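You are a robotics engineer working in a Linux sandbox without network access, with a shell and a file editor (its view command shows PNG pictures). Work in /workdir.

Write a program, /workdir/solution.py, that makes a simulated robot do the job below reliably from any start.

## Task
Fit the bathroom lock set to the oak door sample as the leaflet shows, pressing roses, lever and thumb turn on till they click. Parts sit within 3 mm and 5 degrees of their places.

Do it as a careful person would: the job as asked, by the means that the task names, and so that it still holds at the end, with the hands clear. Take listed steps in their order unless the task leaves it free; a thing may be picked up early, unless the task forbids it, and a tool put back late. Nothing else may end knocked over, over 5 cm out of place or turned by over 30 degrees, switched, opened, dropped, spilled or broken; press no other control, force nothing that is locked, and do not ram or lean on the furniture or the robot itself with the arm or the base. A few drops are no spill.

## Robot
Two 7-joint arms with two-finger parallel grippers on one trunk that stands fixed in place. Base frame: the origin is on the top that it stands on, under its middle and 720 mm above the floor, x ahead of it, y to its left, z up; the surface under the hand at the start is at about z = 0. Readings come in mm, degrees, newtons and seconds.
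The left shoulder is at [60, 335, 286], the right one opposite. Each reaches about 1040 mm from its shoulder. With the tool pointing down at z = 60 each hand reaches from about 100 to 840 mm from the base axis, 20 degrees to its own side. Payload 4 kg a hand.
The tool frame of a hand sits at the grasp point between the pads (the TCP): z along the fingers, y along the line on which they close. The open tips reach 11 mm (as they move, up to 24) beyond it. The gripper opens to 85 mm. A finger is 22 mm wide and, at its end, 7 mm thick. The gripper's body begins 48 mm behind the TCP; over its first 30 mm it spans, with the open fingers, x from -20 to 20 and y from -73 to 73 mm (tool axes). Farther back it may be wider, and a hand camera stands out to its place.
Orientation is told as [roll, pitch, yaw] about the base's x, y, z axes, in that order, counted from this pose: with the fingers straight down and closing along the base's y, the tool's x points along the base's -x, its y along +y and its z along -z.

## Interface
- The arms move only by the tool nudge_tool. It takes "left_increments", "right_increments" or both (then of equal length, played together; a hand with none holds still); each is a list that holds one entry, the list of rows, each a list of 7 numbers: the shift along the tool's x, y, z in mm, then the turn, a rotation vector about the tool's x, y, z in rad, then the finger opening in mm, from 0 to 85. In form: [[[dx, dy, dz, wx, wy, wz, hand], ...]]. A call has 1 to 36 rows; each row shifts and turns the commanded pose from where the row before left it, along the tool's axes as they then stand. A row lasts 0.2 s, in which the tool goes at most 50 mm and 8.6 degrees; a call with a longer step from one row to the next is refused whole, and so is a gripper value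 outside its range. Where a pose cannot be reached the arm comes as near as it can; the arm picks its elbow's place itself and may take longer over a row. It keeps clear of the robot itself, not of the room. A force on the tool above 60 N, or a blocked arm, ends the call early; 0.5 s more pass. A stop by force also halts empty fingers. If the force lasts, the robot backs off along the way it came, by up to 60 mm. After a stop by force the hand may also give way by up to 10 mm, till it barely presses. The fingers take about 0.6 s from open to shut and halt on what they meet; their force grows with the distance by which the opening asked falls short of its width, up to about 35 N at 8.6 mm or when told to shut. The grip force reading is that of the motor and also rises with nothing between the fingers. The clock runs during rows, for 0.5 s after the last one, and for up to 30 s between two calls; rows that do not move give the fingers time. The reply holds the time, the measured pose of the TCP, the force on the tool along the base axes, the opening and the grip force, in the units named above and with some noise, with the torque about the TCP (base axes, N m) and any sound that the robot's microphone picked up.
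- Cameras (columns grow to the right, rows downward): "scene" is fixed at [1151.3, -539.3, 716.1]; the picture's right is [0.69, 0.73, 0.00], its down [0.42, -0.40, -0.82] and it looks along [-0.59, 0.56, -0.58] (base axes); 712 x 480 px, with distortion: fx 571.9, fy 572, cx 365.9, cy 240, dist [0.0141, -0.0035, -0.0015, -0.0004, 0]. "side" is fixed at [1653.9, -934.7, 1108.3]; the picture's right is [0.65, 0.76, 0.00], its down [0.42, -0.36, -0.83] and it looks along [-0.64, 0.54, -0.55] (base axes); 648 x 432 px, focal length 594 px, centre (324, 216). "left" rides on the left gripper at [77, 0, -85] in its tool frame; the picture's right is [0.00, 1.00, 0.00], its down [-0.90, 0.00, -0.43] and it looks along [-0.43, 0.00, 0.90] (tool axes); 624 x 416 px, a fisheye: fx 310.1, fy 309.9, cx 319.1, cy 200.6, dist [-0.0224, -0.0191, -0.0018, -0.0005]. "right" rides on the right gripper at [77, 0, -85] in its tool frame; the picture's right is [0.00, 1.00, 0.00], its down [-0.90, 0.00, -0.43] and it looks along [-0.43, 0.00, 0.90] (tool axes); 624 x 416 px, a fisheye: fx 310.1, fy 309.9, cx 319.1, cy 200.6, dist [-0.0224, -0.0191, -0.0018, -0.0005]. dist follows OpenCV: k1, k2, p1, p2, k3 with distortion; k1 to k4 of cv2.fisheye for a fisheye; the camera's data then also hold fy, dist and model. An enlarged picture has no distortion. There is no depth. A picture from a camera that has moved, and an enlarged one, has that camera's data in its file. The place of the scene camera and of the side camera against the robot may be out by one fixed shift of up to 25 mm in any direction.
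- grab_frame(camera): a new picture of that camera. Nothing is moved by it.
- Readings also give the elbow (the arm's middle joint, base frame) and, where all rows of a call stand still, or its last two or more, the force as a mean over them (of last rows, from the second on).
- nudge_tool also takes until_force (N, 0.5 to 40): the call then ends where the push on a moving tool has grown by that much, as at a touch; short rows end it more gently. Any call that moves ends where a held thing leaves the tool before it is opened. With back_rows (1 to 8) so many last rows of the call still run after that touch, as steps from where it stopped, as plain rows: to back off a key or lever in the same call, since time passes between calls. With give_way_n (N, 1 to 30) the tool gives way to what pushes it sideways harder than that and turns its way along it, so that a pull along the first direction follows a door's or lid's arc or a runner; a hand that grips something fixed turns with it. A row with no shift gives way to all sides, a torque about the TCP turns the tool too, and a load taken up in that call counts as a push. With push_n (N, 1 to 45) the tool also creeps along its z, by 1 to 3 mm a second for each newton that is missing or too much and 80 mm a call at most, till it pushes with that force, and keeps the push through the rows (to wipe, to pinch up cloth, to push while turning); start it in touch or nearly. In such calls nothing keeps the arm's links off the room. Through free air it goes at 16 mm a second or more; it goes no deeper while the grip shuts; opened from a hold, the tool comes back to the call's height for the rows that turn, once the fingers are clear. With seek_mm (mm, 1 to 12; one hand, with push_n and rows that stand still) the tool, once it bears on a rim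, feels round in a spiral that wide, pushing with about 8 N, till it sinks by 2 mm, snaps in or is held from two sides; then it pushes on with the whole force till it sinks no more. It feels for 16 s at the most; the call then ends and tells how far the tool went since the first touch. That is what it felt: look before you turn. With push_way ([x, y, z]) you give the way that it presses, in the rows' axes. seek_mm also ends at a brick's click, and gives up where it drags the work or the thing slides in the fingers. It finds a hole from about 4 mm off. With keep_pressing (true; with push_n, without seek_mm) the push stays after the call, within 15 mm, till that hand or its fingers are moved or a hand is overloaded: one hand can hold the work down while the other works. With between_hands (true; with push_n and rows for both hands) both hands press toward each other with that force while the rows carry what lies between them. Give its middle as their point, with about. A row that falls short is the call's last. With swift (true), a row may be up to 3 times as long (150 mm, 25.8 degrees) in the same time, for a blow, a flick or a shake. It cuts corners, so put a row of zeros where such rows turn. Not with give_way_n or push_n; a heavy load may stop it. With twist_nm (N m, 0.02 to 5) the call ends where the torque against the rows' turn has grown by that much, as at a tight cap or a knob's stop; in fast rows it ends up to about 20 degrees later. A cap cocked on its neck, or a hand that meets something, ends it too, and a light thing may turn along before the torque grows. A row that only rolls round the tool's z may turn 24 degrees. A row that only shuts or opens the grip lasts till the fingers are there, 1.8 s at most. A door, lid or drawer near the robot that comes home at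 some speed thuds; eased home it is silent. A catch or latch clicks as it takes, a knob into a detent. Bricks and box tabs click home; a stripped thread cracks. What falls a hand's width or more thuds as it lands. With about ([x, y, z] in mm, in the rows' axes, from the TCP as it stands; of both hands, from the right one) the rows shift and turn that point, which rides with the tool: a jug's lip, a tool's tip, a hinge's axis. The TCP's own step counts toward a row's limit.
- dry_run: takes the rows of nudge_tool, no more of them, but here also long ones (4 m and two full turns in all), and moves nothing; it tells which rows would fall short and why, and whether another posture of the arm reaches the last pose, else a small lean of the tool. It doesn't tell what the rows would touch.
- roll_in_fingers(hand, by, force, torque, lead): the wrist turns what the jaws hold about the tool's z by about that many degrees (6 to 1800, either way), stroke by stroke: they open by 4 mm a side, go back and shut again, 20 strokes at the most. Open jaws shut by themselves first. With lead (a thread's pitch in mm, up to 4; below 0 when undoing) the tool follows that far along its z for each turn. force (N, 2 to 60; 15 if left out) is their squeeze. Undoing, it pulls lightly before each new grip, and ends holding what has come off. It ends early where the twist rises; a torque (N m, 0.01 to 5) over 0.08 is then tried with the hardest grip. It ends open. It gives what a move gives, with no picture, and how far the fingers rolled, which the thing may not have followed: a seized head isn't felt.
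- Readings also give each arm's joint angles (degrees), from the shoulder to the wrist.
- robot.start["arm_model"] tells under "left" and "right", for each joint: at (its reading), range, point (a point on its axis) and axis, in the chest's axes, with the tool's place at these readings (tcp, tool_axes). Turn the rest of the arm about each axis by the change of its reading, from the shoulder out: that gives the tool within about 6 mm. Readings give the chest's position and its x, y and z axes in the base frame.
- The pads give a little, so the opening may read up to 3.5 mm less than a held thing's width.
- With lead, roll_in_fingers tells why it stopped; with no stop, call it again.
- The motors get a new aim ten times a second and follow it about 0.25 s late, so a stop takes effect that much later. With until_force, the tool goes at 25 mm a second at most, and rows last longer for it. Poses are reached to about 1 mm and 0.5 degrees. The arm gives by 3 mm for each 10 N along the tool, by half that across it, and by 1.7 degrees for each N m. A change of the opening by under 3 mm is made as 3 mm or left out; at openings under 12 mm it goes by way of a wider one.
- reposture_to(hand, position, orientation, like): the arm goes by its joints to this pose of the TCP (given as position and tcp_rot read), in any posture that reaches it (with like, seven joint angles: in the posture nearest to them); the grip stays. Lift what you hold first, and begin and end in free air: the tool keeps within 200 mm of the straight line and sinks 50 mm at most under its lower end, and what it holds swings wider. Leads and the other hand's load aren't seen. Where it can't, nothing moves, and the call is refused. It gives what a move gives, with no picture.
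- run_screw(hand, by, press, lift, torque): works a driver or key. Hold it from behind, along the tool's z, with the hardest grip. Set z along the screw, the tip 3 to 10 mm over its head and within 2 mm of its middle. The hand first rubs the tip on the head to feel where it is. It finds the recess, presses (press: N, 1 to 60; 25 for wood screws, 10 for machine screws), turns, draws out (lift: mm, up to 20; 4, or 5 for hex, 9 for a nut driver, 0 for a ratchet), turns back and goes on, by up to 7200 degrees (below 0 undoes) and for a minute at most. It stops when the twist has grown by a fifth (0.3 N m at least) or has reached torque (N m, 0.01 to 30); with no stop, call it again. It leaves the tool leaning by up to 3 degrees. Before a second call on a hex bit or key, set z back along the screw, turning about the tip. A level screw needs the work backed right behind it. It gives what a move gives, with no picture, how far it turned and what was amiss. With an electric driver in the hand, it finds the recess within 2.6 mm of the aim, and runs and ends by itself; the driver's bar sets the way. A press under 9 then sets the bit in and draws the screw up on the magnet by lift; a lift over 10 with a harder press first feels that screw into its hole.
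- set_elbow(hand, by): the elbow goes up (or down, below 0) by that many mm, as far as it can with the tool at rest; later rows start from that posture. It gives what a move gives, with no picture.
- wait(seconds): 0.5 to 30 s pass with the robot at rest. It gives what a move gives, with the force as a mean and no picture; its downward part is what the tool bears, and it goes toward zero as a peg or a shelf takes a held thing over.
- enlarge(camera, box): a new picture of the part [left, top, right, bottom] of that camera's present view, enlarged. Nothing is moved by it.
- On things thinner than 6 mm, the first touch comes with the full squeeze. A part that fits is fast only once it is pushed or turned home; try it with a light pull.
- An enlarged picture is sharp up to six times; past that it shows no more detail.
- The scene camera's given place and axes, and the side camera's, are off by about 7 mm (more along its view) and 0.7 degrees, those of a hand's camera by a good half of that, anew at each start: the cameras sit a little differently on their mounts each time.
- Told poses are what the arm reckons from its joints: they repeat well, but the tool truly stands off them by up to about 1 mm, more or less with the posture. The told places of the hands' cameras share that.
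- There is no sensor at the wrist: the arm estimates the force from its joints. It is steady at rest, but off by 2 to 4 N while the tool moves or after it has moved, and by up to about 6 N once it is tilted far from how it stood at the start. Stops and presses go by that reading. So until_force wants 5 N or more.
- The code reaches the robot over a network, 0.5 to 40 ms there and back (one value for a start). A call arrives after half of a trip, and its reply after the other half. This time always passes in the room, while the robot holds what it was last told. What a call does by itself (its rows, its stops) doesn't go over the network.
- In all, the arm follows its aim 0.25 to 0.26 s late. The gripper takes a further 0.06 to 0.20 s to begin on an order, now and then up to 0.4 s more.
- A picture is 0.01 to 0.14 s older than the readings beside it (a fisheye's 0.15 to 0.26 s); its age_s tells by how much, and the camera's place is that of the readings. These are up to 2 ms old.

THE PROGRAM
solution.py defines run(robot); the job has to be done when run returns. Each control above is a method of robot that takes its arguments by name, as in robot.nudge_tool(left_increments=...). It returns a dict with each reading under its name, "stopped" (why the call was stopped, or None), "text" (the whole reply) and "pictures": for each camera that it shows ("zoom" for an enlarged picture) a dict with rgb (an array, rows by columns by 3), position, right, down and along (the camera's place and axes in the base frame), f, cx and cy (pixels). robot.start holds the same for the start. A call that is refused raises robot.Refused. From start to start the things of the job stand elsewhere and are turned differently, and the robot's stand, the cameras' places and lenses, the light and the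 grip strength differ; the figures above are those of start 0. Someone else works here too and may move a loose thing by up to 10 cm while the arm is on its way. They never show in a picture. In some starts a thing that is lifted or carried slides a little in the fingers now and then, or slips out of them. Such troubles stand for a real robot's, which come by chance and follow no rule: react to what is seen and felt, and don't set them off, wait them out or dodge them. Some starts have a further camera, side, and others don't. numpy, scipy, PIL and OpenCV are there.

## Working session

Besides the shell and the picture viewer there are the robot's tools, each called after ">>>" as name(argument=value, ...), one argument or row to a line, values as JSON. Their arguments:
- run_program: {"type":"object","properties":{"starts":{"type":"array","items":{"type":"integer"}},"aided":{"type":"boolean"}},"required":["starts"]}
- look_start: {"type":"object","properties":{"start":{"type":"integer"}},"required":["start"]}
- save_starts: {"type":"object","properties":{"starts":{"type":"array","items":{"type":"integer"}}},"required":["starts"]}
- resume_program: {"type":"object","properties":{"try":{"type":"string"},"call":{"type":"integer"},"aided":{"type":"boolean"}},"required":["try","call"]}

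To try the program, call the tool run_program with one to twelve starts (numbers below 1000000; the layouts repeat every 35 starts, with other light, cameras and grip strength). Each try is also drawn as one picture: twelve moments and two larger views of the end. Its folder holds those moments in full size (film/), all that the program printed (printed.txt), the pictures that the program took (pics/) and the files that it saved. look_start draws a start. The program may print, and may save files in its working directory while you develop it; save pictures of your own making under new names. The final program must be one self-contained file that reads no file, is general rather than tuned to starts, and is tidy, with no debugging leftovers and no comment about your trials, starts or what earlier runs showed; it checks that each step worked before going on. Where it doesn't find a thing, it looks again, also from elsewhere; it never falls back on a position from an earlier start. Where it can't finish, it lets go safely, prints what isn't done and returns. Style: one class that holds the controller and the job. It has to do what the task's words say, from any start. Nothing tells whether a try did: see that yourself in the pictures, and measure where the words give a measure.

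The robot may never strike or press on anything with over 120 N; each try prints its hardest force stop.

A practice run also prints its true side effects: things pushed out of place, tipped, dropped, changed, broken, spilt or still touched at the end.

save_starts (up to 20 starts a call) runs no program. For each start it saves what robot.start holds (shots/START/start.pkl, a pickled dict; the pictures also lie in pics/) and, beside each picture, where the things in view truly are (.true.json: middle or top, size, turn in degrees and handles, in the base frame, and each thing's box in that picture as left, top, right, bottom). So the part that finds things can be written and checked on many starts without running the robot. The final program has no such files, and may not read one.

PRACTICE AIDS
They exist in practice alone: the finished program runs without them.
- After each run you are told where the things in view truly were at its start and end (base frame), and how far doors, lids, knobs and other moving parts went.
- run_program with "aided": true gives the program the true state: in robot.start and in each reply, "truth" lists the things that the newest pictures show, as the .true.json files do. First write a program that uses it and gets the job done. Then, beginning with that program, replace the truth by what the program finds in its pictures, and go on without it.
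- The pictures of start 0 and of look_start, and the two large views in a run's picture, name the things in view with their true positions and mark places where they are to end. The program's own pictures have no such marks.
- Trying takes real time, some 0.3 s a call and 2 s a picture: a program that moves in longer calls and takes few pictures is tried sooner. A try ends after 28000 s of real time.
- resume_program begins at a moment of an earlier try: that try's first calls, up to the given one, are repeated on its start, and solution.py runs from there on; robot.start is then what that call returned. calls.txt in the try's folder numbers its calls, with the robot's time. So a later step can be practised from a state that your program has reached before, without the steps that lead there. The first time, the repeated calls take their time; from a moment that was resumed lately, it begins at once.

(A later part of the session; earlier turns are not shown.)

```bash
cd /workdir && cat src/30_vision.py src/35_find.py src/40_parts.py
```

```text
# ---------------------------------------------------------------- pictures

def as_view(picture, camera):
    """A picture with the pose of its camera (x right, y down, z along)."""
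    lens = picture['dist'] if picture.get('model') == 'fisheye' else None
    return SimpleNamespace(rgb=picture['rgb'], camera=camera, f=float(picture['f']), lens=lens, blurs={},
                           centre=np.array([picture['cx'], picture['cy']], float), screens=[], slack=0.4)


def told_camera(picture):
    return frame(picture['position'], picture['along'], picture['down'])


def pixels(view, points):
    """Pixels of points that are given in the camera's axes."""
    if view.lens is None:
        return view.centre + view.f * points[..., :2] / np.maximum(points[..., 2:], 1e-3)
    angle = np.minimum(np.arccos(unit(points)[..., 2:]), 1.4)
    return view.centre + view.f * unit(points[..., :2]) * angle * np.polyval([*view.lens[::-1], 1], angle ** 2)


def project(view, points):
    return pixels(view, moved(inv(view.camera), points))


def rays(view, uv):
    return np.concatenate([(uv - view.centre) / view.f, np.ones_like(uv[..., :1])], -1)


def within(view, uv, margin=2):
    return ((uv > margin) & (uv < np.array(view.rgb.shape[1::-1]) - 1 - margin)).all(-1)


def sample(image, uv):
    flat = uv.reshape(-1, uv.shape[-2], 2).astype(np.float32)
    values = cv2.remap(image, flat, None, cv2.INTER_LINEAR, borderMode=cv2.BORDER_REPLICATE)
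    return values.reshape(uv.shape[:-1] + image.shape[2:])


def smoothed(view, level):
    """Brightness and two colour differences, smoothed for steps of 2 ** level pixels."""
    mix = np.array([[0.33, 0.34, 0.33], [1.2, -1.2, 0.0], [0.0, 0.9, -0.9]], np.float32)
    return cv2.GaussianBlur(cv2.transform(view.rgb.astype(np.float32), mix), (0, 0), 0.7 * 2 ** level)


def find_edges(model, view, to_camera, reach, screens=()):
    """Looks across each visible edge, reach mm to either side, for the step in the picture."""
    screens = placed(inv(to_camera) @ inv(view.camera), [*view.screens, *screens])
    p, t, index = visible_edges(model, inv(to_camera)[:3, 3], screens)
    c = moved(to_camera, p)
    uv = pixels(view, c)
    keep = within(view, uv, 5) & (c[:, 2] > 20)
    if keep.sum() < 4:
        return None
    p, t, c, uv = p[keep], t[keep], c[keep], uv[keep]
    along = unit(pixels(view, c + 0.1 * t @ to_camera[:3, :3].T) - uv)
    across = along[:, ::-1] * [1, -1]
    span = max(reach * view.f / np.median(c[:, 2]), 2.5)
    level = int(np.clip(np.round(np.log2(span / 9)), 0, 3))
    step = 0.5 * 2 ** level
    count = int(span / step) + 3
    offsets = step * np.arange(-count, count + 1)
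    grid = uv[:, None] + offsets[:, None] * across[:, None]
    if level not in view.blurs:
        view.blurs[level] = smoothed(view, level)
    middle, before, after = (sample(view.blurs[level], grid + k * 4 * step * along[:, None]) for k in (0, -1, 1))
    profile = (middle + before + after) / 3
    slope = norm(profile[:, 4:] - profile[:, :-4], axis=2)
    oblique = norm(after - before, axis=2)[:, 2:-2]
    slope = np.maximum(slope - 0.3 * oblique, 0) / (0.5 + profile[:, 2:-2, 0] / 240)
    a, b, d = slope[:, :-2], slope[:, 1:-1], slope[:, 2:]
    peak = (b >= a) & (b > d) & (b > 3)
    at = offsets[3:-3] + step * (a - d) / (2 * np.minimum(a - 2 * b + d, -1e-6)) * peak
    strength = np.where(peak, b / (b + 14), 0)
    planes = unit(np.cross(rays(view, uv), rays(view, uv + along)))
    slide = -(planes[:, :2] * across).sum(1) * c[:, 2] / view.f
    blur = np.maximum(np.minimum(0.06 * model.edges[index[keep], 12:], 0.6), 0.9 * np.median(c[:, 2]) / view.f)
    return SimpleNamespace(points=p, planes=planes, offsets=at * slide[:, None], strength=strength, blur=blur)


def fit(model, views, place, spread, reaches=(3, 1.5, 0.8), screens=()):
    """Finds the numbers x, expected within the spread, for which the model's edges best match
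    the views. place(x, view) gives the model's pose in the view's camera. Each view may also
    be off by its slack. Returns x, followed by each view's shift, and how well the edges matched (0 to 1)."""
    count = len(spread)
    prior = np.r_[spread, [v.slack for v in views for _ in 'xy']] ** -2.0
    x = np.zeros(len(prior))

    def posed(x, k):
        return shift(*x[count + 2 * k:count + 2 * k + 2]) @ place(x[:count], views[k])

    match = 0.0
    for reach in reaches:
        last = [(k, e) for k, v in enumerate(views) if (e := find_edges(model, v, posed(x, k), reach, screens))]
        for width in reach * np.array([0.8, 0.55, 0.4, 0.3, 0.22]):
            normal, gradient, hits = np.diag(prior), prior * x, []
            for k, e in last:
                m = posed(x, k)
                rows = (e.planes[:, :, None] * np.c_[e.points, np.ones(len(e.points))][:, None]).reshape(-1, 12)
                misses = (rows @ m[:3].ravel())[:, None] + e.offsets
                soft = np.maximum(width, e.blur)
                votes = e.strength / (1 + (misses / soft) ** 2) ** 2
                best = votes.argmax(1)[:, None]
                miss, vote = (np.take_along_axis(a, best, 1)[:, 0] for a in (misses, votes))
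                columns = np.r_[:count, count + 2 * k, count + 2 * k + 1]
                steps = 1e-3 * np.eye(len(x))[columns]
                jacobian = rows @ np.array([(posed(x + s, k) - m)[:3].ravel() / 1e-3 for s in steps]).T
                weighted = jacobian.T * vote / (1.5 * soft[:, 0]) ** 2
                normal[np.ix_(columns, columns)] += weighted @ jacobian
                gradient[columns] += weighted @ miss
                hits.append(vote)
            x -= np.linalg.solve(normal, gradient)
            match = float(np.concatenate(hits).mean()) if hits else 0.0
    return x, match


def shifted(views, shifts):
    """The views with the shifts that a fit has found for them."""
    return [SimpleNamespace(**{**vars(v), 'camera': v.camera @ shift(-x, -y)}) for v, (x, y) in zip(views, shifts.reshape(-1, 2))]


def fit_pose(model, views, guess, spread=(5, 5, 5, 8, 8, 8), reaches=(3, 1.5, 0.8), screens=()):
    """The model's pose near the guess; the spread is along its own axes, about its middle."""
    middle = pose(model.middle)
    before, after = guess @ middle, inv(middle)
    x, match = fit(model, views, lambda x, v: inv(v.camera) @ before @ twist(x) @ after, spread, reaches, screens)
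    return before @ twist(x) @ after, match


def support(model, views, part, screens, tolerance=0.45):
    """How well each edge point of the part shows in the views, from 0 to 1."""
    found = [e for view in views if (e := find_edges(model, view, inv(view.camera) @ part, 3 * tolerance, screens))]
    votes = [(e.strength / (1 + (e.offsets / np.maximum(tolerance, e.blur)) ** 2) ** 2).max(1) for e in found]
    return np.concatenate(votes + [np.zeros(0)])


def evidence(model, views, part, screens, tolerance=0.45):
    """By how much the part's edges show better than chance would have it."""
    return (support(model, views, part, screens, tolerance) - 0.16 - 0.1 * tolerance).sum()


# ---------------------------------------------------------------- finding the fixed things

def ramp(value, low, high):
    return np.clip((value - low) / (high - low), 0, 1)


def ground(xs, ys, z, step):
    x, y = np.meshgrid(np.arange(*xs, step), np.arange(*ys, step))
    return np.dstack([x, y, np.full(x.shape, float(z))])


def log_colours(view):
    """Log brightness, redness and yellowness of each pixel."""
    r, g, b = np.moveaxis(np.log(cv2.GaussianBlur(view.rgb.astype(np.float32), (0, 0), 1.0) + 8), 2, 0)
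    return np.dstack([(r + g + b) / 3, r - g, g - b])


def tones(view):
    """The log colours counted from the table's, which is the commonest reddish one."""
    image = log_colours(view)
    uv = project(view, ground((100, 800), (-350, 350), 0, 8).reshape(-1, 3))
    uv = uv[within(view, uv)]
    values = sample(image, uv[None])[0] if len(uv) > 50 else image[::5, ::5].reshape(-1, 3)
    values = values[values[:, 0] >= min(np.log(50), np.median(values[:, 0]))]
    hue = values[:, 1] - values[:, 2]
    return image - np.median(values[hue >= np.percentile(hue, 65)], 0)


def likeness(tone, middle, spread):
    return np.exp(-0.5 * (((tone - np.float32(middle)) / np.float32(spread)) ** 2).sum(-1))


def find_station(views, near=None):
    """A rough pose of the door, from its wooden top, its two boards and the table round them."""
    step, corner = 8, np.array([-400, -900])
    local = ground((-416, 417), (-416, 417), 0, step)
    surfaces = ((DOOR_TOP, (0.55, -0.07, 0.10), (0.25, 0.05, 0.06)), (10, (0.5, -0.11, 0.19), (0.28, 0.05, 0.07)),
                (0, (0.0, 0.0, 0.0), (0.3, 0.05, 0.05)))
    layers = np.zeros((3, 225, 225), np.float32)
    for view in views:
        tone = tones(view)
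        for layer, (height, middle, spread) in zip(layers, surfaces):
            uv = project(view, ground((corner[0], 1400), (corner[1], 900), height, step))
            layer += sample(likeness(tone, middle, spread), uv) * within(view, uv)
    places = ground((corner[0], 1400), (corner[1], 900), 0, step)
    if near is None:
        headings, allowed = range(0, 360, 3), norm(places - (350, 0, 0), axis=2) < 550
    else:
        headings, allowed = heading_of(near) + np.arange(-10, 11, 2), norm(places - near[:3, 3], axis=2) < 75
    best = (-np.inf, None)
    for heading in headings:
        turned = moved(turn(Z, -heading), local)
        to_door, to_boards = distance(DOOR.solids, turned + 40 * Z), distance(BOARDS, turned + 3 * Z)
        masks = to_door < 0, to_boards < 0, (0 < to_boards) & (to_boards < 40) & (to_door > 30)
        score = sum(cv2.filter2D(layer, -1, np.float32(mask / mask.sum()), borderType=cv2.BORDER_CONSTANT)
                    for layer, mask in zip(layers, masks)) * allowed
        if score.max() > best[0]:
            best = score.max(), pose(places.reshape(-1, 3)[score.argmax()]) @ turn(Z, heading)
    return best[1]


def heading_of(m):
    return np.degrees(np.arctan2(m[1, 0], m[0, 0]))


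def find_leaflet(views, door):
    """The pose of the leaflet's stand, from its white face, and how well its edges match."""
    rim = LEAFLET.edges[::6, :3]
    outward = unit(rim - rim.mean(0))
    poses = np.array([door @ shift(x, y) @ turn(Z, a)
                      for x in range(200, 450, 10) for y in range(170, 320, 10) for a in range(-12, 13, 3)])
    score = np.zeros(len(poses))
    for view in views:
        tone = tones(view)
        white = ramp(tone[..., 0], 0.3, 0.6) * ramp(-tone[..., 1], 0.12, 0.2) * ramp(-tone[..., 2], -0.08, 0.0)
        inner, outer = (project(view, carried(poses, rim + k * outward)) for k in (-9, 14))
        score += ((sample(white, inner) - sample(white, outer)) * within(view, inner) * within(view, outer)).sum(1)
    guess = poses[score.argmax()]
    return fit_pose(LEAFLET, views, guess, (15, 15, 1, 0.3, 0.3, 4), (12, 6, 3))


# ---------------------------------------------------------------- finding the loose parts

SURE, LUG_DARKNESS = 0.47, 0.25


def floor_at(door, points):
    """The height of what a part lies on there, the low boards aside."""
    return DOOR_TOP * (distance(DOOR.solids, moved(inv(door), points) * (1, 1, 0) + 40 * Z) < 0)


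def read_metal(view, door, furniture):
    """Adds maps to the view: for steel and for brass, the evidence for and against it in each pixel.
    Pixels whose background is not plain table or board count neither way."""
    size = view.rgb.shape[1::-1]
    coarse = (size[0] // 5, size[1] // 5)
    uv = (np.dstack(np.meshgrid(*map(np.arange, coarse))) + 0.5) * size / coarse - 0.5
    eye, sights = view.camera[:3, 3], rays(view, uv.reshape(-1, 2)) @ view.camera[:3, :3].T
    spots, above = (eye + sights * (eye[2] - z) / np.maximum(-sights[:, 2:], 1e-3) for z in (6, DOOR_TOP + 9))
    on_door = floor_at(door, above) > 0
    spots[on_door] = above[on_door]
    local = moved(inv(door), spots)
    known = (distance([WORKTOP], local) < 0) | on_door
    large = [s for s in furniture if s.half.min() > 10.5 or s.half.max() > 150] + view.screens
    known[known] = ~hidden(large, spots[known], eye, -8)
    to_board = distance(BOARDS, local - 3 * Z)
    near_board = (to_board < 16) | on_door | hidden(RACKS, local, moved(inv(door), eye))
    _, red, yellow = np.moveaxis(log_colours(view), 2, 0)

    def usual(image, where, otherwise):
        values = cv2.resize(image, coarse, interpolation=cv2.INTER_AREA).ravel()[known & where]
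        return np.median(values) if len(values) > 60 else otherwise

    def spread_out(values, operation):
        return cv2.resize(operation(np.float32(values).reshape(coarse[::-1]), np.ones((3, 3))), size)

    warmth = min(usual(red + yellow, ~near_board, 0.38), usual(red + yellow, to_board < -2, 0.38))
    table = usual(yellow, ~near_board, 0.15)
    board = usual(yellow, to_board < -2, table + 0.3)
    lit = ramp(view.rgb.max(2), 40, 70)
    steel = ramp(warmth - red - yellow, 0.08, 0.21) * lit
    brass = ramp(yellow - spread_out(np.where(near_board, board, table), cv2.dilate), 0.13, 0.3) * lit
    weight = spread_out(known, cv2.erode)[..., None]
    view.metal = {name: np.uint8(255 * np.dstack([m, 1 - m]) * weight) for name, m in (('steel', steel), ('brass', brass))}
    return view


def edge_distances(view):
    """For eight directions, each pixel's distance (in quarters) from a faint and from a clear edge that runs that way."""
    if 'edges' not in view.blurs:
        image = smoothed(view, 0.5)
        dx, dy = (cv2.Sobel(image, -1, *d) / (0.5 + image[..., :1] / 240) for d in ((1, 0), (0, 1)))
        strongest = (dx ** 2 + dy ** 2).argmax(2)[..., None]
        dx, dy = (np.take_along_axis(d, strongest, 2)[..., 0] for d in (dx, dy))
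        heading = np.arctan2(dx, -dy) * 8 / np.pi
        found = [cv2.Canny(np.int16(dx), np.int16(dy), 0.7 * level, level, L2gradient=True) > 0 for level in (22, 70)]
        view.blurs['edges'] = np.array([np.dstack([
            cv2.convertScaleAbs(np.minimum(cv2.distanceTransform(np.uint8(~(edges & along)), cv2.DIST_L2, 3), 64), alpha=4)
            for edges in found]) for along in (np.abs((heading - k + 4) % 8 - 4) < 1.1 for k in range(8))])
    return view.blurs['edges']


def metal_spots(views, door, colour):
    """Patches of the worktop where the views agree on seeing that metal, the clearest first."""
    grid = moved(door, ground(*((c - h, c + h) for c, h in zip(WORKTOP.frame[:2, 3], WORKTOP.half)), 0, 3))
    grid[..., 2] = floor_at(door, grid)
    best = np.zeros(grid.shape[:2], np.float32)
    for height in (12, 20, 30):
        seen = np.zeros(grid.shape[:2] + (2,), np.float32)
        for view in views:
            uv = project(view, grid + height * Z)
            seen += sample(view.metal[colour], uv) / 255 * within(view, uv)[..., None]
        best = np.maximum(best, cv2.GaussianBlur(seen[..., 0] / (seen.sum(2) + 0.3), (0, 0), 1.5))
    count, labels = cv2.connectedComponents(np.uint8(best > 0.3))
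    blobs = sorted((labels == k for k in range(1, count)), key=lambda blob: -best[blob].sum())
    return [grid[blob] for blob in blobs if blob.sum() >= 8]


def aspects(model):
    """What shows of the model from all round: edge points, their tangents, face points, their normals."""
    if not hasattr(model, 'aspects'):
        k = np.arange(200) + 0.5
        sights = np.c_[np.cos(2.4 * k), np.sin(2.4 * k), 0 * k] * np.sqrt(1 - (1 - k / 100) ** 2)[:, None] + (1 - k / 100)[:, None] * Z
        tables, areas = [], []
        for sight in sights:
            p, t, _ = visible_edges(model, model.middle + 300 * sight)
            flat = model.points @ frame(0 * Z, sight, X + 0.37 * Y)[:3, :3]
            order = np.argsort(-flat[:, 2] - 2 * model.normals @ sight)
            shown = order[np.unique(np.floor(flat[order, :2] / 3.5) @ (1, 1000), return_index=True)[1]]
            edge, face = (np.linspace(0, n - 1, 90).astype(int) for n in (len(p), len(shown)))
            tables.append([p[edge], t[edge], model.points[shown[face]], model.normals[shown[face]]])
            areas.append(len(shown))
        model.aspects = sights, np.float32(tables), np.array(areas) / max(areas)
    return model.aspects


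def agreement(model, views, poses, blur):
    """How well the model in each pose agrees with the views, in edges and in colour, give or take blur mm.
    Sides that lack the colour count little against it, since they mirror the table."""
    if len(poses) > 500:
        return np.concatenate([agreement(model, views, some, blur) for some in np.array_split(poses, len(poses) // 400 + 1)])
    sights, tables, areas = aspects(model)
    middles, total = moved_by_each(poses, model.middle), np.zeros(len(poses))
    for view in views:
        to_eye = view.camera[:3, 3] - middles
        aspect = ((to_eye[:, None] @ poses[:, :3, :3])[:, 0] @ sights.T).argmax(1)
        scale = view.f / norm(to_eye.mean(0))
        to_camera = np.float32(inv(view.camera) @ poses)
        turned = (tables[aspect].reshape(len(poses), -1, 3) @ to_camera[:, :3, :3].swapaxes(1, 2)).reshape(len(poses), 4, -1, 3)
        edge, face = (turned[:, i] + to_camera[:, None, :3, 3] for i in (0, 2))
        uv, ahead, inner = (np.float32(view.centre) + np.float32(view.f) * p[..., :2] / p[..., 2:] for p in (edge, edge + turned[:, 1], face))
        heading = np.rint(np.arctan2(ahead[..., 1] - uv[..., 1], ahead[..., 0] - uv[..., 0]) * 8 / np.pi).astype(int) % 8
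        column, row = (np.clip(uv[..., i] + 0.5, 0, view.rgb.shape[1 - i] - 1).astype(int) for i in (0, 1))
        misses = np.float32(edge_distances(view)[heading, row, column]) / (4 * max(blur * scale, 1.2))
        key = model.colour, round(blur * scale / 2 + 0.5)
        if key not in view.blurs:
            view.blurs[key] = cv2.GaussianBlur(view.metal[model.colour], (0, 0), key[1])
        seen = cv2.remap(view.blurs[key], inner, None, cv2.INTER_LINEAR) / np.float32(255)
        upward = np.clip(0.25 + turned[:, 3] @ np.float32(view.camera[2, :3]), 0.1, 1)
        total += (1 / (1 + misses ** 2)).mean((1, 2)) + 0.6 * areas[aspect] * (seen[..., 0] - upward * seen[..., 1]).mean(1)
    lowest = (poses[:, 2, :3] @ model.points[::5].T).min(1) + poses[:, 2, 3]
    return total / len(views) - 0.01 * np.maximum(np.minimum(np.abs(lowest - 9), np.abs(lowest - 9 - DOOR_TOP)) - 10, 0)


def moved_by_each(poses, point):
    return poses[:, :3, :3] @ point + poses[:, :3, 3]


def likely_poses(model, views, spots, random, lean):
    """Poses over the spots that agree best with the views, climbed to from random ones, unlike each other."""
    count = 4000
    upward = random.uniform(np.cos(np.radians(lean)), 1, count)
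    angles = np.c_[random.uniform(0, 2 * np.pi, count), np.arccos(upward), random.uniform(0, 2 * np.pi, count)]
    turns = Rotation.from_euler('ZYZ', angles).as_matrix()
    middles = (spots[random.integers(len(spots), size=count)] + spots[random.integers(len(spots), size=count)]) / 2
    middles[:, 2] += random.uniform(0, 14, count) - ((model.points[::7] - model.middle) @ turns[:, 2].T).min(0)

    def as_poses():
        poses = np.tile(np.eye(4), (len(turns), 1, 1))
        poses[:, :3, :3], poses[:, :3, 3] = turns, middles - turns @ model.middle
        return poses

    best = np.argsort(-agreement(model, views, as_poses(), 6))
    for keep, blur, step in ((300, 5, 5), (200, 4, 4), (150, 3, 3), (120, 2.5, 2.5), (100, 2, 2), (80, 1.5, 1.5), (60, 1.2, 1), (40, 1, 0.7)):
        turns, middles = np.repeat(turns[best[:keep]], 12, 0), np.repeat(middles[best[:keep]], 12, 0)
        noise = random.normal(0, step, (keep, 12, 6)) * (random.random((keep, 12, 6)) < 0.5)
        noise[:, 0] = 0
        noise = noise.reshape(-1, 6)
        turns = turns @ Rotation.from_rotvec(noise[:, 3:] / model.arms).as_matrix()
        middles = middles + noise[:, :3] * (1, 1, 0.6)
        toppled = turns[:, 2, 2] < np.cos(np.radians(min(lean + 10, 180)))
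        scores = (agreement(model, views, as_poses(), blur) - toppled).reshape(keep, 12)
        best = (np.arange(keep) * 12 + scores.argmax(1))[np.argsort(-scores.max(1))]
    found = []
    for m in as_poses()[best]:
        if all(unlike(model, m, other) > 2.5 for other in found):
            found.append(m)
    return found


def unlike(model, a, b):
    """How far the model's surface in one pose stands out of the model in the other."""
    return float(np.percentile(distance(model.solids, moved(inv(a) @ b, model.points[::5])), 97))


def onto_lugs(views, rose):
    """The rose's pose turned so that its lugs lie on the darkest two spots of its underside, and how dark these are."""
    angles = np.radians(np.arange(0, 360, 2))
    rings = np.array([np.c_[r * np.cos(angles), r * np.sin(angles), z + 0 * angles] for r in (18, 19, 20) for z in (-1, -3, -5)])
    facing = [view for view in views if moved(inv(rose), view.camera[:3, 3])[2] < -60]
    shades = [np.log(sample(view.rgb, project(view, moved(rose, rings))).max(2) + 8.0).mean(0) for view in facing]
    dark = np.mean([np.median(shade) - shade for shade in shades] or [0 * angles], 0)
    dark = np.mean([np.roll(dark, k) for k in range(-2, 3)], 0).reshape(2, -1)
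    pairs = (dark.min(0) + dark.mean(0)) / 2
    return rose @ turn(Z, 2 * pairs.argmax()), pairs.max()


def true_side(views, rose):
    """A lying rose is upside down if its lugs show."""
    over = shift(z=9) @ turn(X, 180)
    upright = rose if rose[2, 2] > 0 else rose @ over
    flipped, dark = onto_lugs(views, upright @ over)
    return flipped if dark > LUG_DARKNESS else upright


def settle(model, views, guess, furniture=(), reaches=(4, 2, 1, 0.7)):
    """Fits the edges near the guess; gives how well the model then agrees with the views, and its pose."""
    m, match = fit_pose(model, views, guess, (5, 5, 5, 10, 10, 10), reaches, furniture)
    if model is ROSE:
        m, match = fit_pose(model, views, true_side(views, m), (2, 2, 2, 3, 3, 0.1), reaches[1:], furniture)
    return (match + agreement(model, views, m[None], 0.8)[0]) / 2, m


def bedded(model, m, supports):
    """The pose raised or lowered a little, so that the part rests on what is under it."""
    gap = distance(supports, moved(m, model.points[model.normals @ m[2, :3] < -0.5])).min()
    return shift(z=-gap) @ m if abs(gap) < 3.5 else m


def search(model, views, spots, random, furniture, lean=None, tries=6):
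    guesses = likely_poses(model, views, spots, random, lean or model.lean)
    return max((settle(model, views, m, furniture) for m in guesses[:tries]), key=rating)


def clearest(views, point, door, count=3):
    """The views that show the surroundings of the point best."""
    ring, worth, body = point + 25 * np.array([X, -X, Y, -Y, 0 * Z]), [], placed(door, DOOR.solids)
    ring = np.r_[ring[distance(body, ring) > 8], [point]]
    for view in views:
        uv, eye = project(view, ring), view.camera[:3, 3]
        seen = sample(view.metal['steel'], uv[None])[0].sum(1) / 255 * within(view, uv, 20) * ~hidden(body, ring, eye)
        worth.append(seen.mean() ** 2 * min(1.3, view.f / norm(point - eye)))
    return [views[k] for k in np.argsort(worth)[::-1][:count] if worth[k] > max(0.12, 0.35 * max(worth))]


def solids_of(parts):
    return [s for name, m in parts.items() for s in placed(m, shape_of(name).solids)]


def unclaimed(patch, parts):
    return patch[np.min([distance(solids_of(parts), patch + z * Z) for z in (10, 25, 45)], 0) > 10]


def identify(names, known, views, door, furniture, random, tumbled):
    """Poses for the named parts. Distinctive shapes go first; each takes the patches that it explains."""
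    patches = {colour: metal_spots(views, door, colour) for colour in ('steel', 'brass')}
    found, tried = dict(known), {}
    for name in sorted(names, key=lambda n: (n in SPINDLE_RACK, n == 'thumb turn', n == 'lever', n == 'latch')):
        model, best = shape_of(name), (SURE, None)
        for k, patch in enumerate(patches[model.colour]):
            patch = unclaimed(patch, found)
            seen_by = clearest(views, patch.mean(0) + 15 * Z, door) if len(patch) > len(model.points) / 18 else None
            if not seen_by:
                continue
            key = id(model), k, len(patch)
            if key not in tried:
                leans = {model.lean, 180 if tumbled else model.lean}
                score, m = max((search(model, seen_by, patch, random, furniture, lean, 4) for lean in leans), key=rating)
                covered = np.min([distance(placed(m, model.solids), patch + z * Z) for z in (10, 25)], 0) < 12
                tried[key] = score - 0.15 * (1 - covered.mean()), m
            if (distance(solids_of(found), moved(tried[key][1], model.points)) < 1).mean() < 0.25:
                best = max(best, tried[key], key=rating)
        if best[1] is not None:
            found[name] = best[1]
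    return found
```

```bash
cd /workdir && cat src/45_grasps.py src/50_robot.py src/60_look.py
```

```text
# ---------------------------------------------------------------- grasps (tool poses in a part's axes)

Grasp = namedtuple('Grasp', 'pose width cost fits point closing')


def around(axis, vector, step=15):
    return [moved(turn(axis, a), vector) for a in range(0, 180, step)]


def from_above(point, closing, width, depth, tilts, cost=0.0):
    """Grasps both ways round and tilted about the closing line, with the fingers' lowest corner depth below the point."""
    for way, tilt in product((1, -1), sorted({k * t for t in tilts for k in (1, -1)})):
        angle = np.radians(abs(tilt))
        beyond = (depth - 11 * np.sin(angle)) / np.cos(angle)
        m = frame(point, -Z, way * closing) @ turn(Y, tilt) @ shift(z=beyond - tip_reach(width))
        yield Grasp(m, width, cost + abs(tilt) / 14, True, point, closing)


def pads_only(name, grasp):
    """Whether the hand keeps clear of the part, but for its pads."""
    gap = grasp.width + 4
    points = hand_skin(gap) + (tip_reach(grasp.width) - tip_reach(gap)) * Z
    return distance(shape_of(name).solids, moved(grasp.pose, points)).min() > 1.2


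@lru_cache
def fitting_grasps(name):
    """The grasps in which a part can be put into its seat."""
    if name in TUBES:
        grasps = [g._replace(cost=g.cost + 1.5 * (g.pose[1, 0] > 0))
                  for y in (17, 20, 24) for g in from_above(y * Y, X, 20, 6.5, (0, 10, 20), (y - 17) / 5)]
    elif name in SPINDLE_RACK:
        width, _, length = 2 * shape_of(name).solids[0].half
        grasps = [g for closing in (X, Y) for g in from_above((length - 7) * Z, closing, int(width), 6.5, (0, 12, 24))]
    elif name == 'lever':
        grasps = from_above((0, 8, 40.5), X, 19, 12.5, (0, 10))
    elif name == 'thumb turn':
        grasps = from_above(26 * Z, X, 9, 6, (0, 10))
    else:
        grasps = [g for closing in around(Z, X) for g in from_above(4.5 * Z, closing, 52, 3.2, (0, 10, 19))]
    return [g for g in grasps if pads_only(name, g)]


def pinch_lines(name):
    """Middle, direction and length of lines along which a part can be pinched, and how poor a hold that is."""
    if name in TUBES:
        plate = int(2 * shape_of(name).solids[1].half[0])
        lines = [(y * Y, way, width, abs(y - 35) / 30) for y in (20, 35, 50, 66) for way, width in ((X, 20), (Z, 16))]
        return lines + [(1.5 * Y, X, plate, 3)] + [(35.5 * Y, Y, 75, 2)] * (name == 'bolt')
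    if name in SPINDLE_RACK:
        width, _, length = 2 * shape_of(name).solids[0].half
        return [(share * length * Z, way, int(width), 0) for share in (0.15, 0.35, 0.5, 0.65, 0.85) for way in (X, Y)]
    if name == 'lever':
        return ([((0, y, 40.5), way, 19, abs(y - 60) / 25) for y in range(18, 110, 15) for way in around(Y, X, 10)]
                + [(16 * Z, way, 21, 2.5) for way in around(Z, X, 10)])
    if name == 'thumb turn':
        return ([(23 * Z, Y, 36, 0), (26 * Z, X, 9, 1), (16.5 * Z, Z, 32, 2)]
                + [(z * Z, way, 23, 1) for z in (7, 11) for way in around(Z, X, 10)])
    return [(4 * Z, way, 52, 0) for way in around(Z, X)]


def rough_grasps(name, part, random, count):
    """Grasps that serve only to lift a part that lies in the given pose. A bar with flat sides
    rocks into line with the pads, so they may close more level than it lies."""
    down = -part[2, :3]
    lines = [entry for entry in pinch_lines(name) if abs(entry[1] @ down) < 0.4]
    odds = np.array([np.exp(-5 * abs(closing @ down)) for _, closing, _, _ in lines])
    for k in random.choice(len(lines), count, p=odds / odds.sum()) if lines else ():
        point, closing, width, cost = lines[k]
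        lean, depth, side = random.uniform(-55, 55), random.uniform(0.5, min(1 + width / 2, 8)), random.triangular(-8, 0, 8)
        pads = unit(closing - (name in SPINDLE_RACK) * (closing @ down) * down) * random.choice((1, -1))
        m = frame(point, down - (pads @ down) * pads, pads) @ turn(Y, lean) @ shift(side, 0, depth - tip_reach(width))
        yield Grasp(m, width, cost + abs(lean) / 25 + 5 / (depth + 1) + abs(side) / 8 - 0.6, False, point, closing)


def clamped(part, grasp):
    """The part's pose in the tool's axes once the pads have centred it and set its pinched faces square."""
    point, closing = moved(part, grasp.point), part[:3, :3] @ grasp.closing
    rock = np.degrees(np.cross(closing * np.sign(closing[1]), Y))
    return pose(point * (1, 0, 1)) @ twist(np.r_[0, 0, 0, rock]) @ pose(-point) @ part


def hand_gap(tools, gap, solids):
    """For each tool pose, how far a hand with that finger gap keeps from the solids."""
    points = hand_skin(round(gap))
    coarse = 3.0 * (points[:, 2] < tip_reach(round(gap)) - 26)
    return np.concatenate([(clearance(solids, carried(some, points), 16) - coarse).min(1)
                           for some in np.array_split(tools, len(tools) // 100 + 1)])


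def spread_for(width, play):
    return min(width + 2 * play, OPEN)


def approach_room(tool, width, obstacles, margin):
    """The widest opening with which the hand gets to the tool pose, and the room that it has; or None."""
    if hand_gap(tool[None], width, obstacles + [TABLE])[0] > margin:
        for play in (9, 6, 4, 2.5)[:3 if margin > 1 else 4]:
            way_in = np.array([tool @ shift(z=-back) for back in (0, 8, 20, 50)])
            if hand_gap(way_in, spread_for(width, play), obstacles + [TABLE]).min() > margin:
                return spread_for(width, play), hand_gap(way_in[1:], spread_for(width, play), obstacles).min()
    return None


def takeovers(name, grip, width):
    """The fitting grasps that a second hand can take while the first holds the part in that grip:
    each with its cost and with the symmetry that it goes by."""
    giver = placed(grip, fingers(round(width)) + fingers(min(round(width) + 14, OPEN)) + PALM)
    found = []
    for symmetry, g in product(shape_of(name).symmetries, fitting_grasps(name)):
        tool = symmetry @ g.pose
        if tool[:3, 2] @ grip[:3, 2] > 0.75:
            continue
        room = hand_gap(tool[None], g.width, giver)[0]
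        if room > 2:
            way_in = np.array([tool @ shift(z=-back) for back in (0, 12, 30)])
            way_out = np.array([grip @ shift(z=-back) for back in (12, 30)])
            room = min(room, hand_gap(way_in, spread_for(g.width, 6), giver).min(),
                       hand_gap(way_out, spread_for(width, 7), placed(tool, fingers(g.width) + PALM)).min())
        if room > 2:
            found.append((g.cost + 2 * ramp(room, 8, 2), symmetry, g))
    return sorted(found, key=rating)


def suits_fitting(name, grip, width):
    """Whether the part can be put in and pressed home from this grip."""
    off_axis = norm(moved(grip, tip_reach(width) * Z)[:2])
    return width == fitting_grasps(name)[0].width and grip[2, 2] < -0.85 and (name in TUBES or off_axis < 16)


# ---------------------------------------------------------------- the controller and the job

HANDS = ('left', 'right')
OTHER = dict(zip(HANDS, HANDS[::-1]))
CLUTTER, LIFT, LOOK_FROM, STANDOFF, HOVER, RELEASE = 45.0, 100.0, 100.0, 55.0, 10.0, 12.0
TOUCH, FLUSH, RUN_UP = 7.0, 5.0, 15.0
HANDOVER, RELAY = 6.0, 14.0
SURVEY = np.array([(-280, -90, 10), (-260, 160, 10), (20, 190, 10), (20, -130, 10), (310, -110, 10), (330, 70, 10)])
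BEHIND = box((-900, -190), (-900, 900), (-700, 1500))


class Setback(Exception):
    """A step did not work out."""


class Refusal(Setback):
    """The robot would not do as asked, and has not moved."""


class LockFitter:
    def __init__(self, robot):
        self.robot, self.now = robot, robot.start
        self.random = np.random.default_rng(0)
        self.chains = {h: arm_chain(self.now['arm_model'][h], self.now['chest position']) for h in HANDS}
        self.cameras = {name: as_view(p, told_camera(p)) for name, p in self.now['pictures'].items()}
        self.mounts = {h: inv(self.tool(h)) @ self.cameras[h].camera for h in HANDS}
        self.fixes = {name: np.eye(4) for name in self.cameras}
        self.aims = {h: self.tool(h) for h in HANDS}
        self.openings = {h: OPEN for h in HANDS}
        self.loads = {h: None for h in HANDS}
        self.margin = 50.0
        self.sounds = []
        self.door = self.leaflet = None
        self.scene_agrees, self.surveys, self.pushes = False, 0, 0
        self.parts, self.fitted, self.home = {}, [], set()

    # ------------------------------------------------------------ readings

    def call(self, control, **arguments):
        try:
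            reply = getattr(self.robot, control)(**arguments)
        except self.robot.Refused as refusal:
            raise Refusal(f'{control} was refused: {refusal}')
        if 'left_position' in reply:
            self.now = reply
        if reply.get('heard'):
            self.sounds.append(str(reply['heard']))
        for hand, load in self.loads.items():
            if load and (self.gap(hand) < 2 or f'{hand} hand): the held thing left' in str(reply.get('stopped'))):
                self.lose(hand)
        return reply

    def lose(self, hand):
        """A part has left the fingers: it may have stayed in its seat, or else has to be looked for."""
        name = self.loads[hand].name
        self.parts[name], self.loads[hand] = self.load_pose(hand), None
        self.aims = {h: self.tool(h) for h in HANDS}
        if not self.at_seat(name):
            self.forget(name)
        raise Setback(f'the {name} has slipped out of the fingers')

    def tool(self, hand):
        axes = Rotation.from_euler('xyz', self.now[hand + '_tcp_rot'], degrees=True).as_matrix()
        return pose(self.now[hand + '_position'], axes) @ DOWN

    def joints(self, hand):
        return np.array(self.now[hand + '_joint angles'], float)

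    def gap(self, hand):
        return self.now[hand + '_finger_gap']

    def click(self):
        return any('snap' in sound for sound in self.sounds)

    # ------------------------------------------------------------ what is in the way

    def furniture(self):
        leaflet = placed(self.door, [LEAFLET_ZONE]) if self.leaflet is None else placed(self.leaflet, LEAFLET.solids)
        return placed(self.door, FIXTURES + LADDER) + leaflet + MAST + [BEHIND]

    def things(self, *without):
        held = [load.name for load in self.loads.values() if load]
        return solids_of({name: m for name, m in self.parts.items() if name not in (*without, *held)})

    def column(self, hand):
        shoulder = self.chains[hand].points[1]
        return [rod(shoulder * (1, 1, 0), shoulder + ARM_RADIUS * Z, ARM_RADIUS + 5)]

    def arm_solids(self, hand, q=None, bare=False):
        """An arm with its column, hand and load, as it stands or in the posture q."""
        tools, points, _ = forward(self.chains[hand], np.array([self.joints(hand) if q is None else q]))
        p, load = points[0], self.loads[hand]
        solids = placed(tools[0], fingers(round(self.gap(hand))) + PALM)
        solids += placed(tools[0] @ load.pose, shape_of(load.name).solids) if load and not bare else []
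        for a, b in ((p[0] * (1, 1, 0), p[1]), (p[1], p[3]), (p[3], p[5]), (p[5], p[6])):
            end = ARM_RADIUS * unit(b - a)
            solids.append(rod(a - end, b + end, ARM_RADIUS, ARM_RADIUS - 5))
        return solids

    def arm_room(self, hand, q, other):
        """How far the links keep from the surroundings, the other arm and their own hand."""
        tools, points, _ = forward(self.chains[hand], q)
        centres = arm_balls(points)
        room = np.minimum(clearance(self.furniture() + other, centres, 130), centres[..., 2] - CLUTTER) - ARM_RADIUS
        column = points[:, 1, None] * np.c_[np.ones((5, 2)), np.linspace(0.2, 1, 5)]
        own = np.concatenate([column, centres[:, :5]], 1)
        palm = carried(tools, [(0, 0, -30), (30, 0, -110), (0, 0, -190), (0, 0, -300)])
        return np.minimum(room.min(1), norm(own[:, :, None] - palm[:, None], axis=3).min((1, 2)) - 125)

    def hand_room(self, hand, tools, other):
        """How far the hand and its load keep from everything, loose things on the table included."""
        cover, load = hand_balls(round(self.gap(hand))), self.loads[hand]
        if load:
            cover = np.concatenate([cover, balls(placed(load.pose, shape_of(load.name).solids), 20)])
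        centres = carried(tools, cover[:, :3])
        room = np.minimum(clearance(self.furniture() + self.things() + other, centres, 110), centres[..., 2] - CLUTTER)
        return (room - cover[:, 3]).min(1)

    def room(self, hand, q):
        other = self.arm_solids(OTHER[hand])
        tools = forward(self.chains[hand], q)[0]
        return np.c_[self.arm_room(hand, q, other), self.hand_room(hand, tools, other)]

    # ------------------------------------------------------------ moving

    def postures(self, hand, goals, other=None):
        """The best posture for each tool pose, and its cost (infinite where there is none)."""
        chain, now = self.chains[hand], self.joints(hand)
        starts = seeds(chain, goals, now)
        q, reached = inverse(chain, np.repeat(goals, starts.shape[1], 0), starts.reshape(-1, 7))
        cost = np.full(len(q), np.inf)
        if reached.any():
            found = q[reached]
            room = self.arm_room(hand, found, self.arm_solids(OTHER[hand]) if other is None else other)
            effort = strain(chain, found) + np.abs(found - now).max(1) / 150 + ramp(room, 45, 15)
            cost[reached] = np.where(room > 15, effort, np.inf)
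        pick = np.arange(len(goals)) * starts.shape[1] + cost.reshape(len(goals), -1).argmin(1)
        return q[pick], cost[pick]

    def route(self, hand, goal, margin, retreat):
        """Postures that lead to the goal along straight lines in joint space, or None. From tight
        ends the way has to gain room by retreat mm for each degree, until it has the margin."""
        chain, start = self.chains[hand], self.joints(hand)
        ends = np.array([start, goal])
        at_ends = self.room(hand, ends) - 4

        def free(q):
            needed = (at_ends + retreat * np.abs(q[:, None] - ends).max(2)[..., None]).min(1)
            return (self.room(hand, q) >= np.minimum(needed, margin)).all(1)

        def linked(a, b):
            count = int(np.abs(b - a) @ (0.4, 0.4, 0.3, 0.35, 0.2, 0.2, 0.1)) + 2
            way = a + np.r_[1:count, 0.25, 0.5, count - 0.5, count - 0.25][:, None] / count * (b - a)
            return free(way[::4]).all() and free(way).all()

        if linked(start, goal):
            return [goal]
        from_start, to_goal = [], []
        for spread in (8, 16, 28, 45):
            vias = start + self.random.uniform(0, 1, (200, 1)) * (goal - start) + self.random.normal(0, spread, (200, 7))
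            vias = vias[(limit_room(chain, vias).min(1) > 8) & (strain(chain, vias) < 6)]
            vias = vias[free(vias)] if len(vias) else vias
            for via in sorted(vias, key=lambda v: norm(v - ends, axis=1).sum())[:30]:
                first, second = linked(start, via), linked(via, goal)
                if first and second:
                    return [via, goal]
                from_start += [via] * bool(first)
                to_goal += [via] * bool(second)
            for a, b in sorted(product(from_start, to_goal), key=lambda pair: norm(pair[0] - pair[1]))[:25]:
                if linked(a, b):
                    return [a, b, goal]
        return None

    def swing(self, hand, q, goal=None):
        """Goes straight in joint space, in as many pieces as the robot's own limits for that ask."""
        way = np.linspace(self.joints(hand), q, 21)
        tools = forward(self.chains[hand], way)[0]
        track, goal = tools[:, :3, 3], tools[-1] if goal is None else goal
        if min(track[[0, -1], 2]) - track[:, 2].min() < 35 and norm(track - np.linspace(track[0], track[-1], 21), axis=1).max() < 150:
            try:
                reply = self.call('reposture_to', hand=hand, position=goal[:3, 3].tolist(), like=q.tolist(),
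                                  orientation=euler_angles(goal @ DOWN))
            except Refusal:
                if np.abs(way[-1] - way[0]).max() < 15:
                    return self.move(hand, tools[10], goal)
            else:
                self.aims[hand] = goal
                return self.arrive(hand, reply)
        self.swing(hand, way[10])
        self.swing(hand, q, goal)

    def arrive(self, hand, reply):
        """Checks a move through free air, and keeps the reckoned commanded pose true."""
        off = untwist(inv(self.aims[hand]) @ self.tool(hand))
        close = not reply['stopped'] and norm(off[:3]) < 2.5 and norm(off[3:]) < 1.5
        self.aims[hand] = self.aims[hand] @ twist(0.3 * off) if close else self.tool(hand)
        if reply['stopped'] or norm(off[:3]) > 25 or norm(off[3:]) > 6:
            raise Setback(f"the {hand} hand did not arrive: {reply['stopped'] or 'it fell short'}")
        return close

    def travel(self, hand, q, goal=None):
        way = self.route(hand, q, self.margin, 0.5) or self.route(hand, q, 12, 0.1)
        if way is None:
            raise Setback(f'the {hand} arm finds no free way')
        for via in way[:-1]:
            self.swing(hand, via)
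        self.swing(hand, q, goal)

    def rows(self, hand, goals, step=45.0, **options):
        """One nudge_tool call that runs straight from goal to goal."""
        poses = [self.aims[hand]]
        for goal in goals:
            poses += between(poses[-1], goal, max(step, norm(goal[:3, 3] - poses[-1][:3, 3]) * len(goals) / 34))
        steps = [untwist(inv(a) @ b) for a, b in zip(poses, poses[1:])]
        table = [[*s[:3].tolist(), *np.radians(s[3:]).tolist(), float(self.openings[hand])] for s in steps]
        self.aims[hand] = poses[-1]
        return self.call('nudge_tool', **{hand + '_increments': [table]}, **options)

    def move(self, hand, *goals, step=40.0):
        if not self.arrive(hand, self.rows(hand, goals, step)):
            self.arrive(hand, self.rows(hand, goals[-1:], step))

    def feel(self, hand, goal, force, step=4.0):
        """Moves until the push has grown by the force, and tells whether it did."""
        start = self.aims[hand]
        touched = bool(self.rows(hand, [goal], step, until_force=force)['stopped'])
        if touched:
            way = goal[:3, 3] - start[:3, 3]
            share = (self.tool(hand) - start)[:3, 3] @ way / (way @ way)
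            self.aims[hand] = pose(share * way) @ start @ twist(np.r_[0, 0, 0, share * untwist(inv(start) @ goal)[3:]])
        return touched

    def probe(self, hand, goal, near=2.0):
        """Feels its way to the goal, and tells how far it stays short. The force reading wavers,
        so a stop that is not near the goal counts only if the hand stops there again."""
        left = np.inf
        while self.feel(hand, goal, TOUCH):
            before, left = left, apart(self.tool(hand), goal)[0]
            if left < near or left > before - 1.2 or self.click():
                return left
        return 0.0

    def jaws(self, hand, opening):
        self.openings[hand] = min(opening, OPEN)
        self.rows(hand, [self.aims[hand]])
        return self.gap(hand)

    def rest_posture(self, hand):
        """Folded back over its own shoulder, or as near to that as the surroundings allow."""
        q = np.tile([0.0, -20, 0, 104, 0, 96, np.clip(self.joints(hand)[6], -90, 90)], (5, 1))
        q[:, 0] = np.arange(0, 50, 10) * (1 if hand == 'left' else -1)
        room = np.minimum(self.arm_room(hand, q, []), self.hand_room(hand, forward(self.chains[hand], q)[0], []))
        return q[np.minimum(room, 35).argmax()]

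    def rest(self, hand):
        q = self.rest_posture(hand)
        if np.abs(q - self.joints(hand))[:6].max() > 12:
            self.travel(hand, q)

    # ------------------------------------------------------------ looking

    def camera_pose(self, camera):
        told = self.tool(camera) @ self.mounts[camera] if camera in HANDS else self.cameras[camera].camera
        return told @ self.fixes[camera]

    def photo(self, camera, point, radius):
        """An enlarged picture of a ball round the point."""
        whole = self.cameras[camera]
        local = moved(inv(self.camera_pose(camera)), point)
        middle, size = pixels(whole, local), np.array(whole.rgb.shape[1::-1])
        if local[2] < 20 or not within(whole, middle, -40):
            raise Setback(f'the {camera} camera does not face that way')
        half = max(whole.f * np.arctan(radius / norm(local)), 45)
        low, high = np.clip(middle - half, 0, size - 60), np.clip(middle + half, 60, size)
        if camera in HANDS:
            self.call('wait', seconds=0.5)
        picture = self.call('enlarge', camera=camera, box=[int(v) for v in (*low, *high)])['pictures']['zoom']
        view = as_view(picture, told_camera(picture) @ self.fixes[camera])
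        view.name, view.slack = camera, 0.4 if camera in HANDS else 2.5
        view.screens = [s for h in HANDS for s in
                        (placed(self.tool(h), fingers(round(self.gap(h)))) + self.column(h) if h == camera else self.arm_solids(h, bare=True))]
        return view

    def viewpoint(self, hand, point, distances, leans, earlier=(), roll=0, without=(), along=None, keep_clear=(), targets=None):
        """Cost, posture and tool pose for a clear look at the targets round the point: from another side than the
        earlier views, with the wrist rolled against theirs, and along a given line, as far as these are asked for."""
        sights = [moved(turn(Z, a + 7 * lean) @ turn(Y, lean), -Z) for lean in leans for a in range(0, 360, 45 if lean else 360)]
        eyes = np.array([point - d * s for s in sights for d in distances])
        targets = point + 22 * np.array([X, -X, Y, -Y, 0.3 * Z]) if targets is None else targets
        other = self.arm_solids(OTHER[hand]) + list(keep_clear)
        blockers = self.furniture() + self.things(*without) + self.arm_solids(OTHER[hand], bare=True)
        targets = np.r_[targets[distance(blockers, targets) > 1], [point]]
        blind = np.array([6 * hidden(blockers, targets, eye).mean() for eye in eyes])
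        for view in earlier:
            blind += 6 * ramp(unit(point - eyes) @ unit(point - view.camera[:3, 3]), np.cos(0.7), np.cos(0.35))
        if along is not None:
            blind += 6 * (1 - np.abs(unit(point - eyes) @ along))
        mount = self.mounts[hand] @ self.fixes[hand]
        tools = np.array([frame(eye, point - eye, X + 0.1 * Y) @ turn(Z, a) @ turn(X, -11) @ inv(mount)
                          for eye in eyes for a in range(0, 360, 45)])
        behind_fingers = hidden(fingers(round(self.gap(hand))), carried(inv(tools), targets).reshape(-1, 3), mount[:3, 3])
        cost = np.repeat(blind, 8) + 12 * behind_fingers.reshape(len(tools), -1).mean(1)
        for view in earlier:
            cost += roll * np.clip((tools @ mount)[:, :3, 0] @ view.camera[:3, 0], 0.3, 1)
        usable = np.flatnonzero(self.hand_room(hand, tools, other) > self.margin)
        if not len(usable):
            return np.inf, None, None
        q, effort = self.postures(hand, tools[usable], other)
        best = (effort + cost[usable]).argmin()
        return effort[best] + cost[usable[best]], q[best], tools[usable[best]]

    def face(self, hand, point, distances, leans, **wishes):
        cost, q, tool = self.viewpoint(hand, point, distances, leans, **wishes)
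        if not np.isfinite(cost):
            raise Setback(f'the {hand} hand finds no place to look from')
        self.travel(hand, q, tool)

    def look(self, hand, point, radius, distances, leans, **wishes):
        self.face(hand, point, distances, leans, **wishes)
        return self.photo(hand, point, radius)

    def find_door(self):
        """Finds the door sample roughly from afar, and confirms it with a hand's camera."""
        views = list(self.cameras.values())
        for hand in ('right', 'left', 'right'):
            self.door = find_station(views)
            self.parts = {name: self.door @ m for name, m in SPINDLE_RACK.items()}
            view = self.look(hand, moved(self.door, (0, 40, 40)), 380, (400, 450), (0, 20, 35))
            door, match = fit_pose(STATION, [view], find_station([view], self.door), (9, 9, 4, 0.5, 0.5, 2), (12, 6, 3, 2))
            if match > 0.3:
                self.door = door
                return view
            self.rest(hand)
            pictures = {name: self.call('grab_frame', camera=name)['pictures'][name] for name in self.cameras}
            views = [view] + [as_view(p, told_camera(p)) for p in pictures.values()]
        raise Setback('the door sample is nowhere to be seen')

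    def calibrate(self, hand, views):
        """Finds how the hand's camera really sits, from looks at the door with the wrist turned."""
        self.rest(OTHER[hand])
        own = []
        for leans in ((0, 15), (40,), (30, 45), (20, 40)):
            own.append(self.look(hand, moved(self.door, (0, 50, 55)), 135, (250, 290), leans, earlier=own, roll=4))
        views += own
        door = shift(*self.door[:2, 3]) @ turn(Z, heading_of(self.door))

        def place(x, view):
            return inv(view.camera @ twist(x[6:12] if view.name == 'left' else x[12:])) @ door @ twist(x[:6])

        x, match = fit(STATION, views, place, [6, 6, 0.7, 0.1, 0.1, 1.5] + 2 * [4, 4, 4, 0.5, 0.5, 0.5], (10, 6, 3, 1.5, 1, 0.7))
        if match < 0.25:
            raise Setback(f'the {hand} camera does not agree with itself')
        self.door = door @ twist(x[:6])
        for name, fix in zip(HANDS, (twist(x[6:12]), twist(x[12:]))):
            self.fixes[name] = self.fixes[name] @ fix
            for view in views:
                view.camera = view.camera @ fix if view.name == name else view.camera
        return match
```

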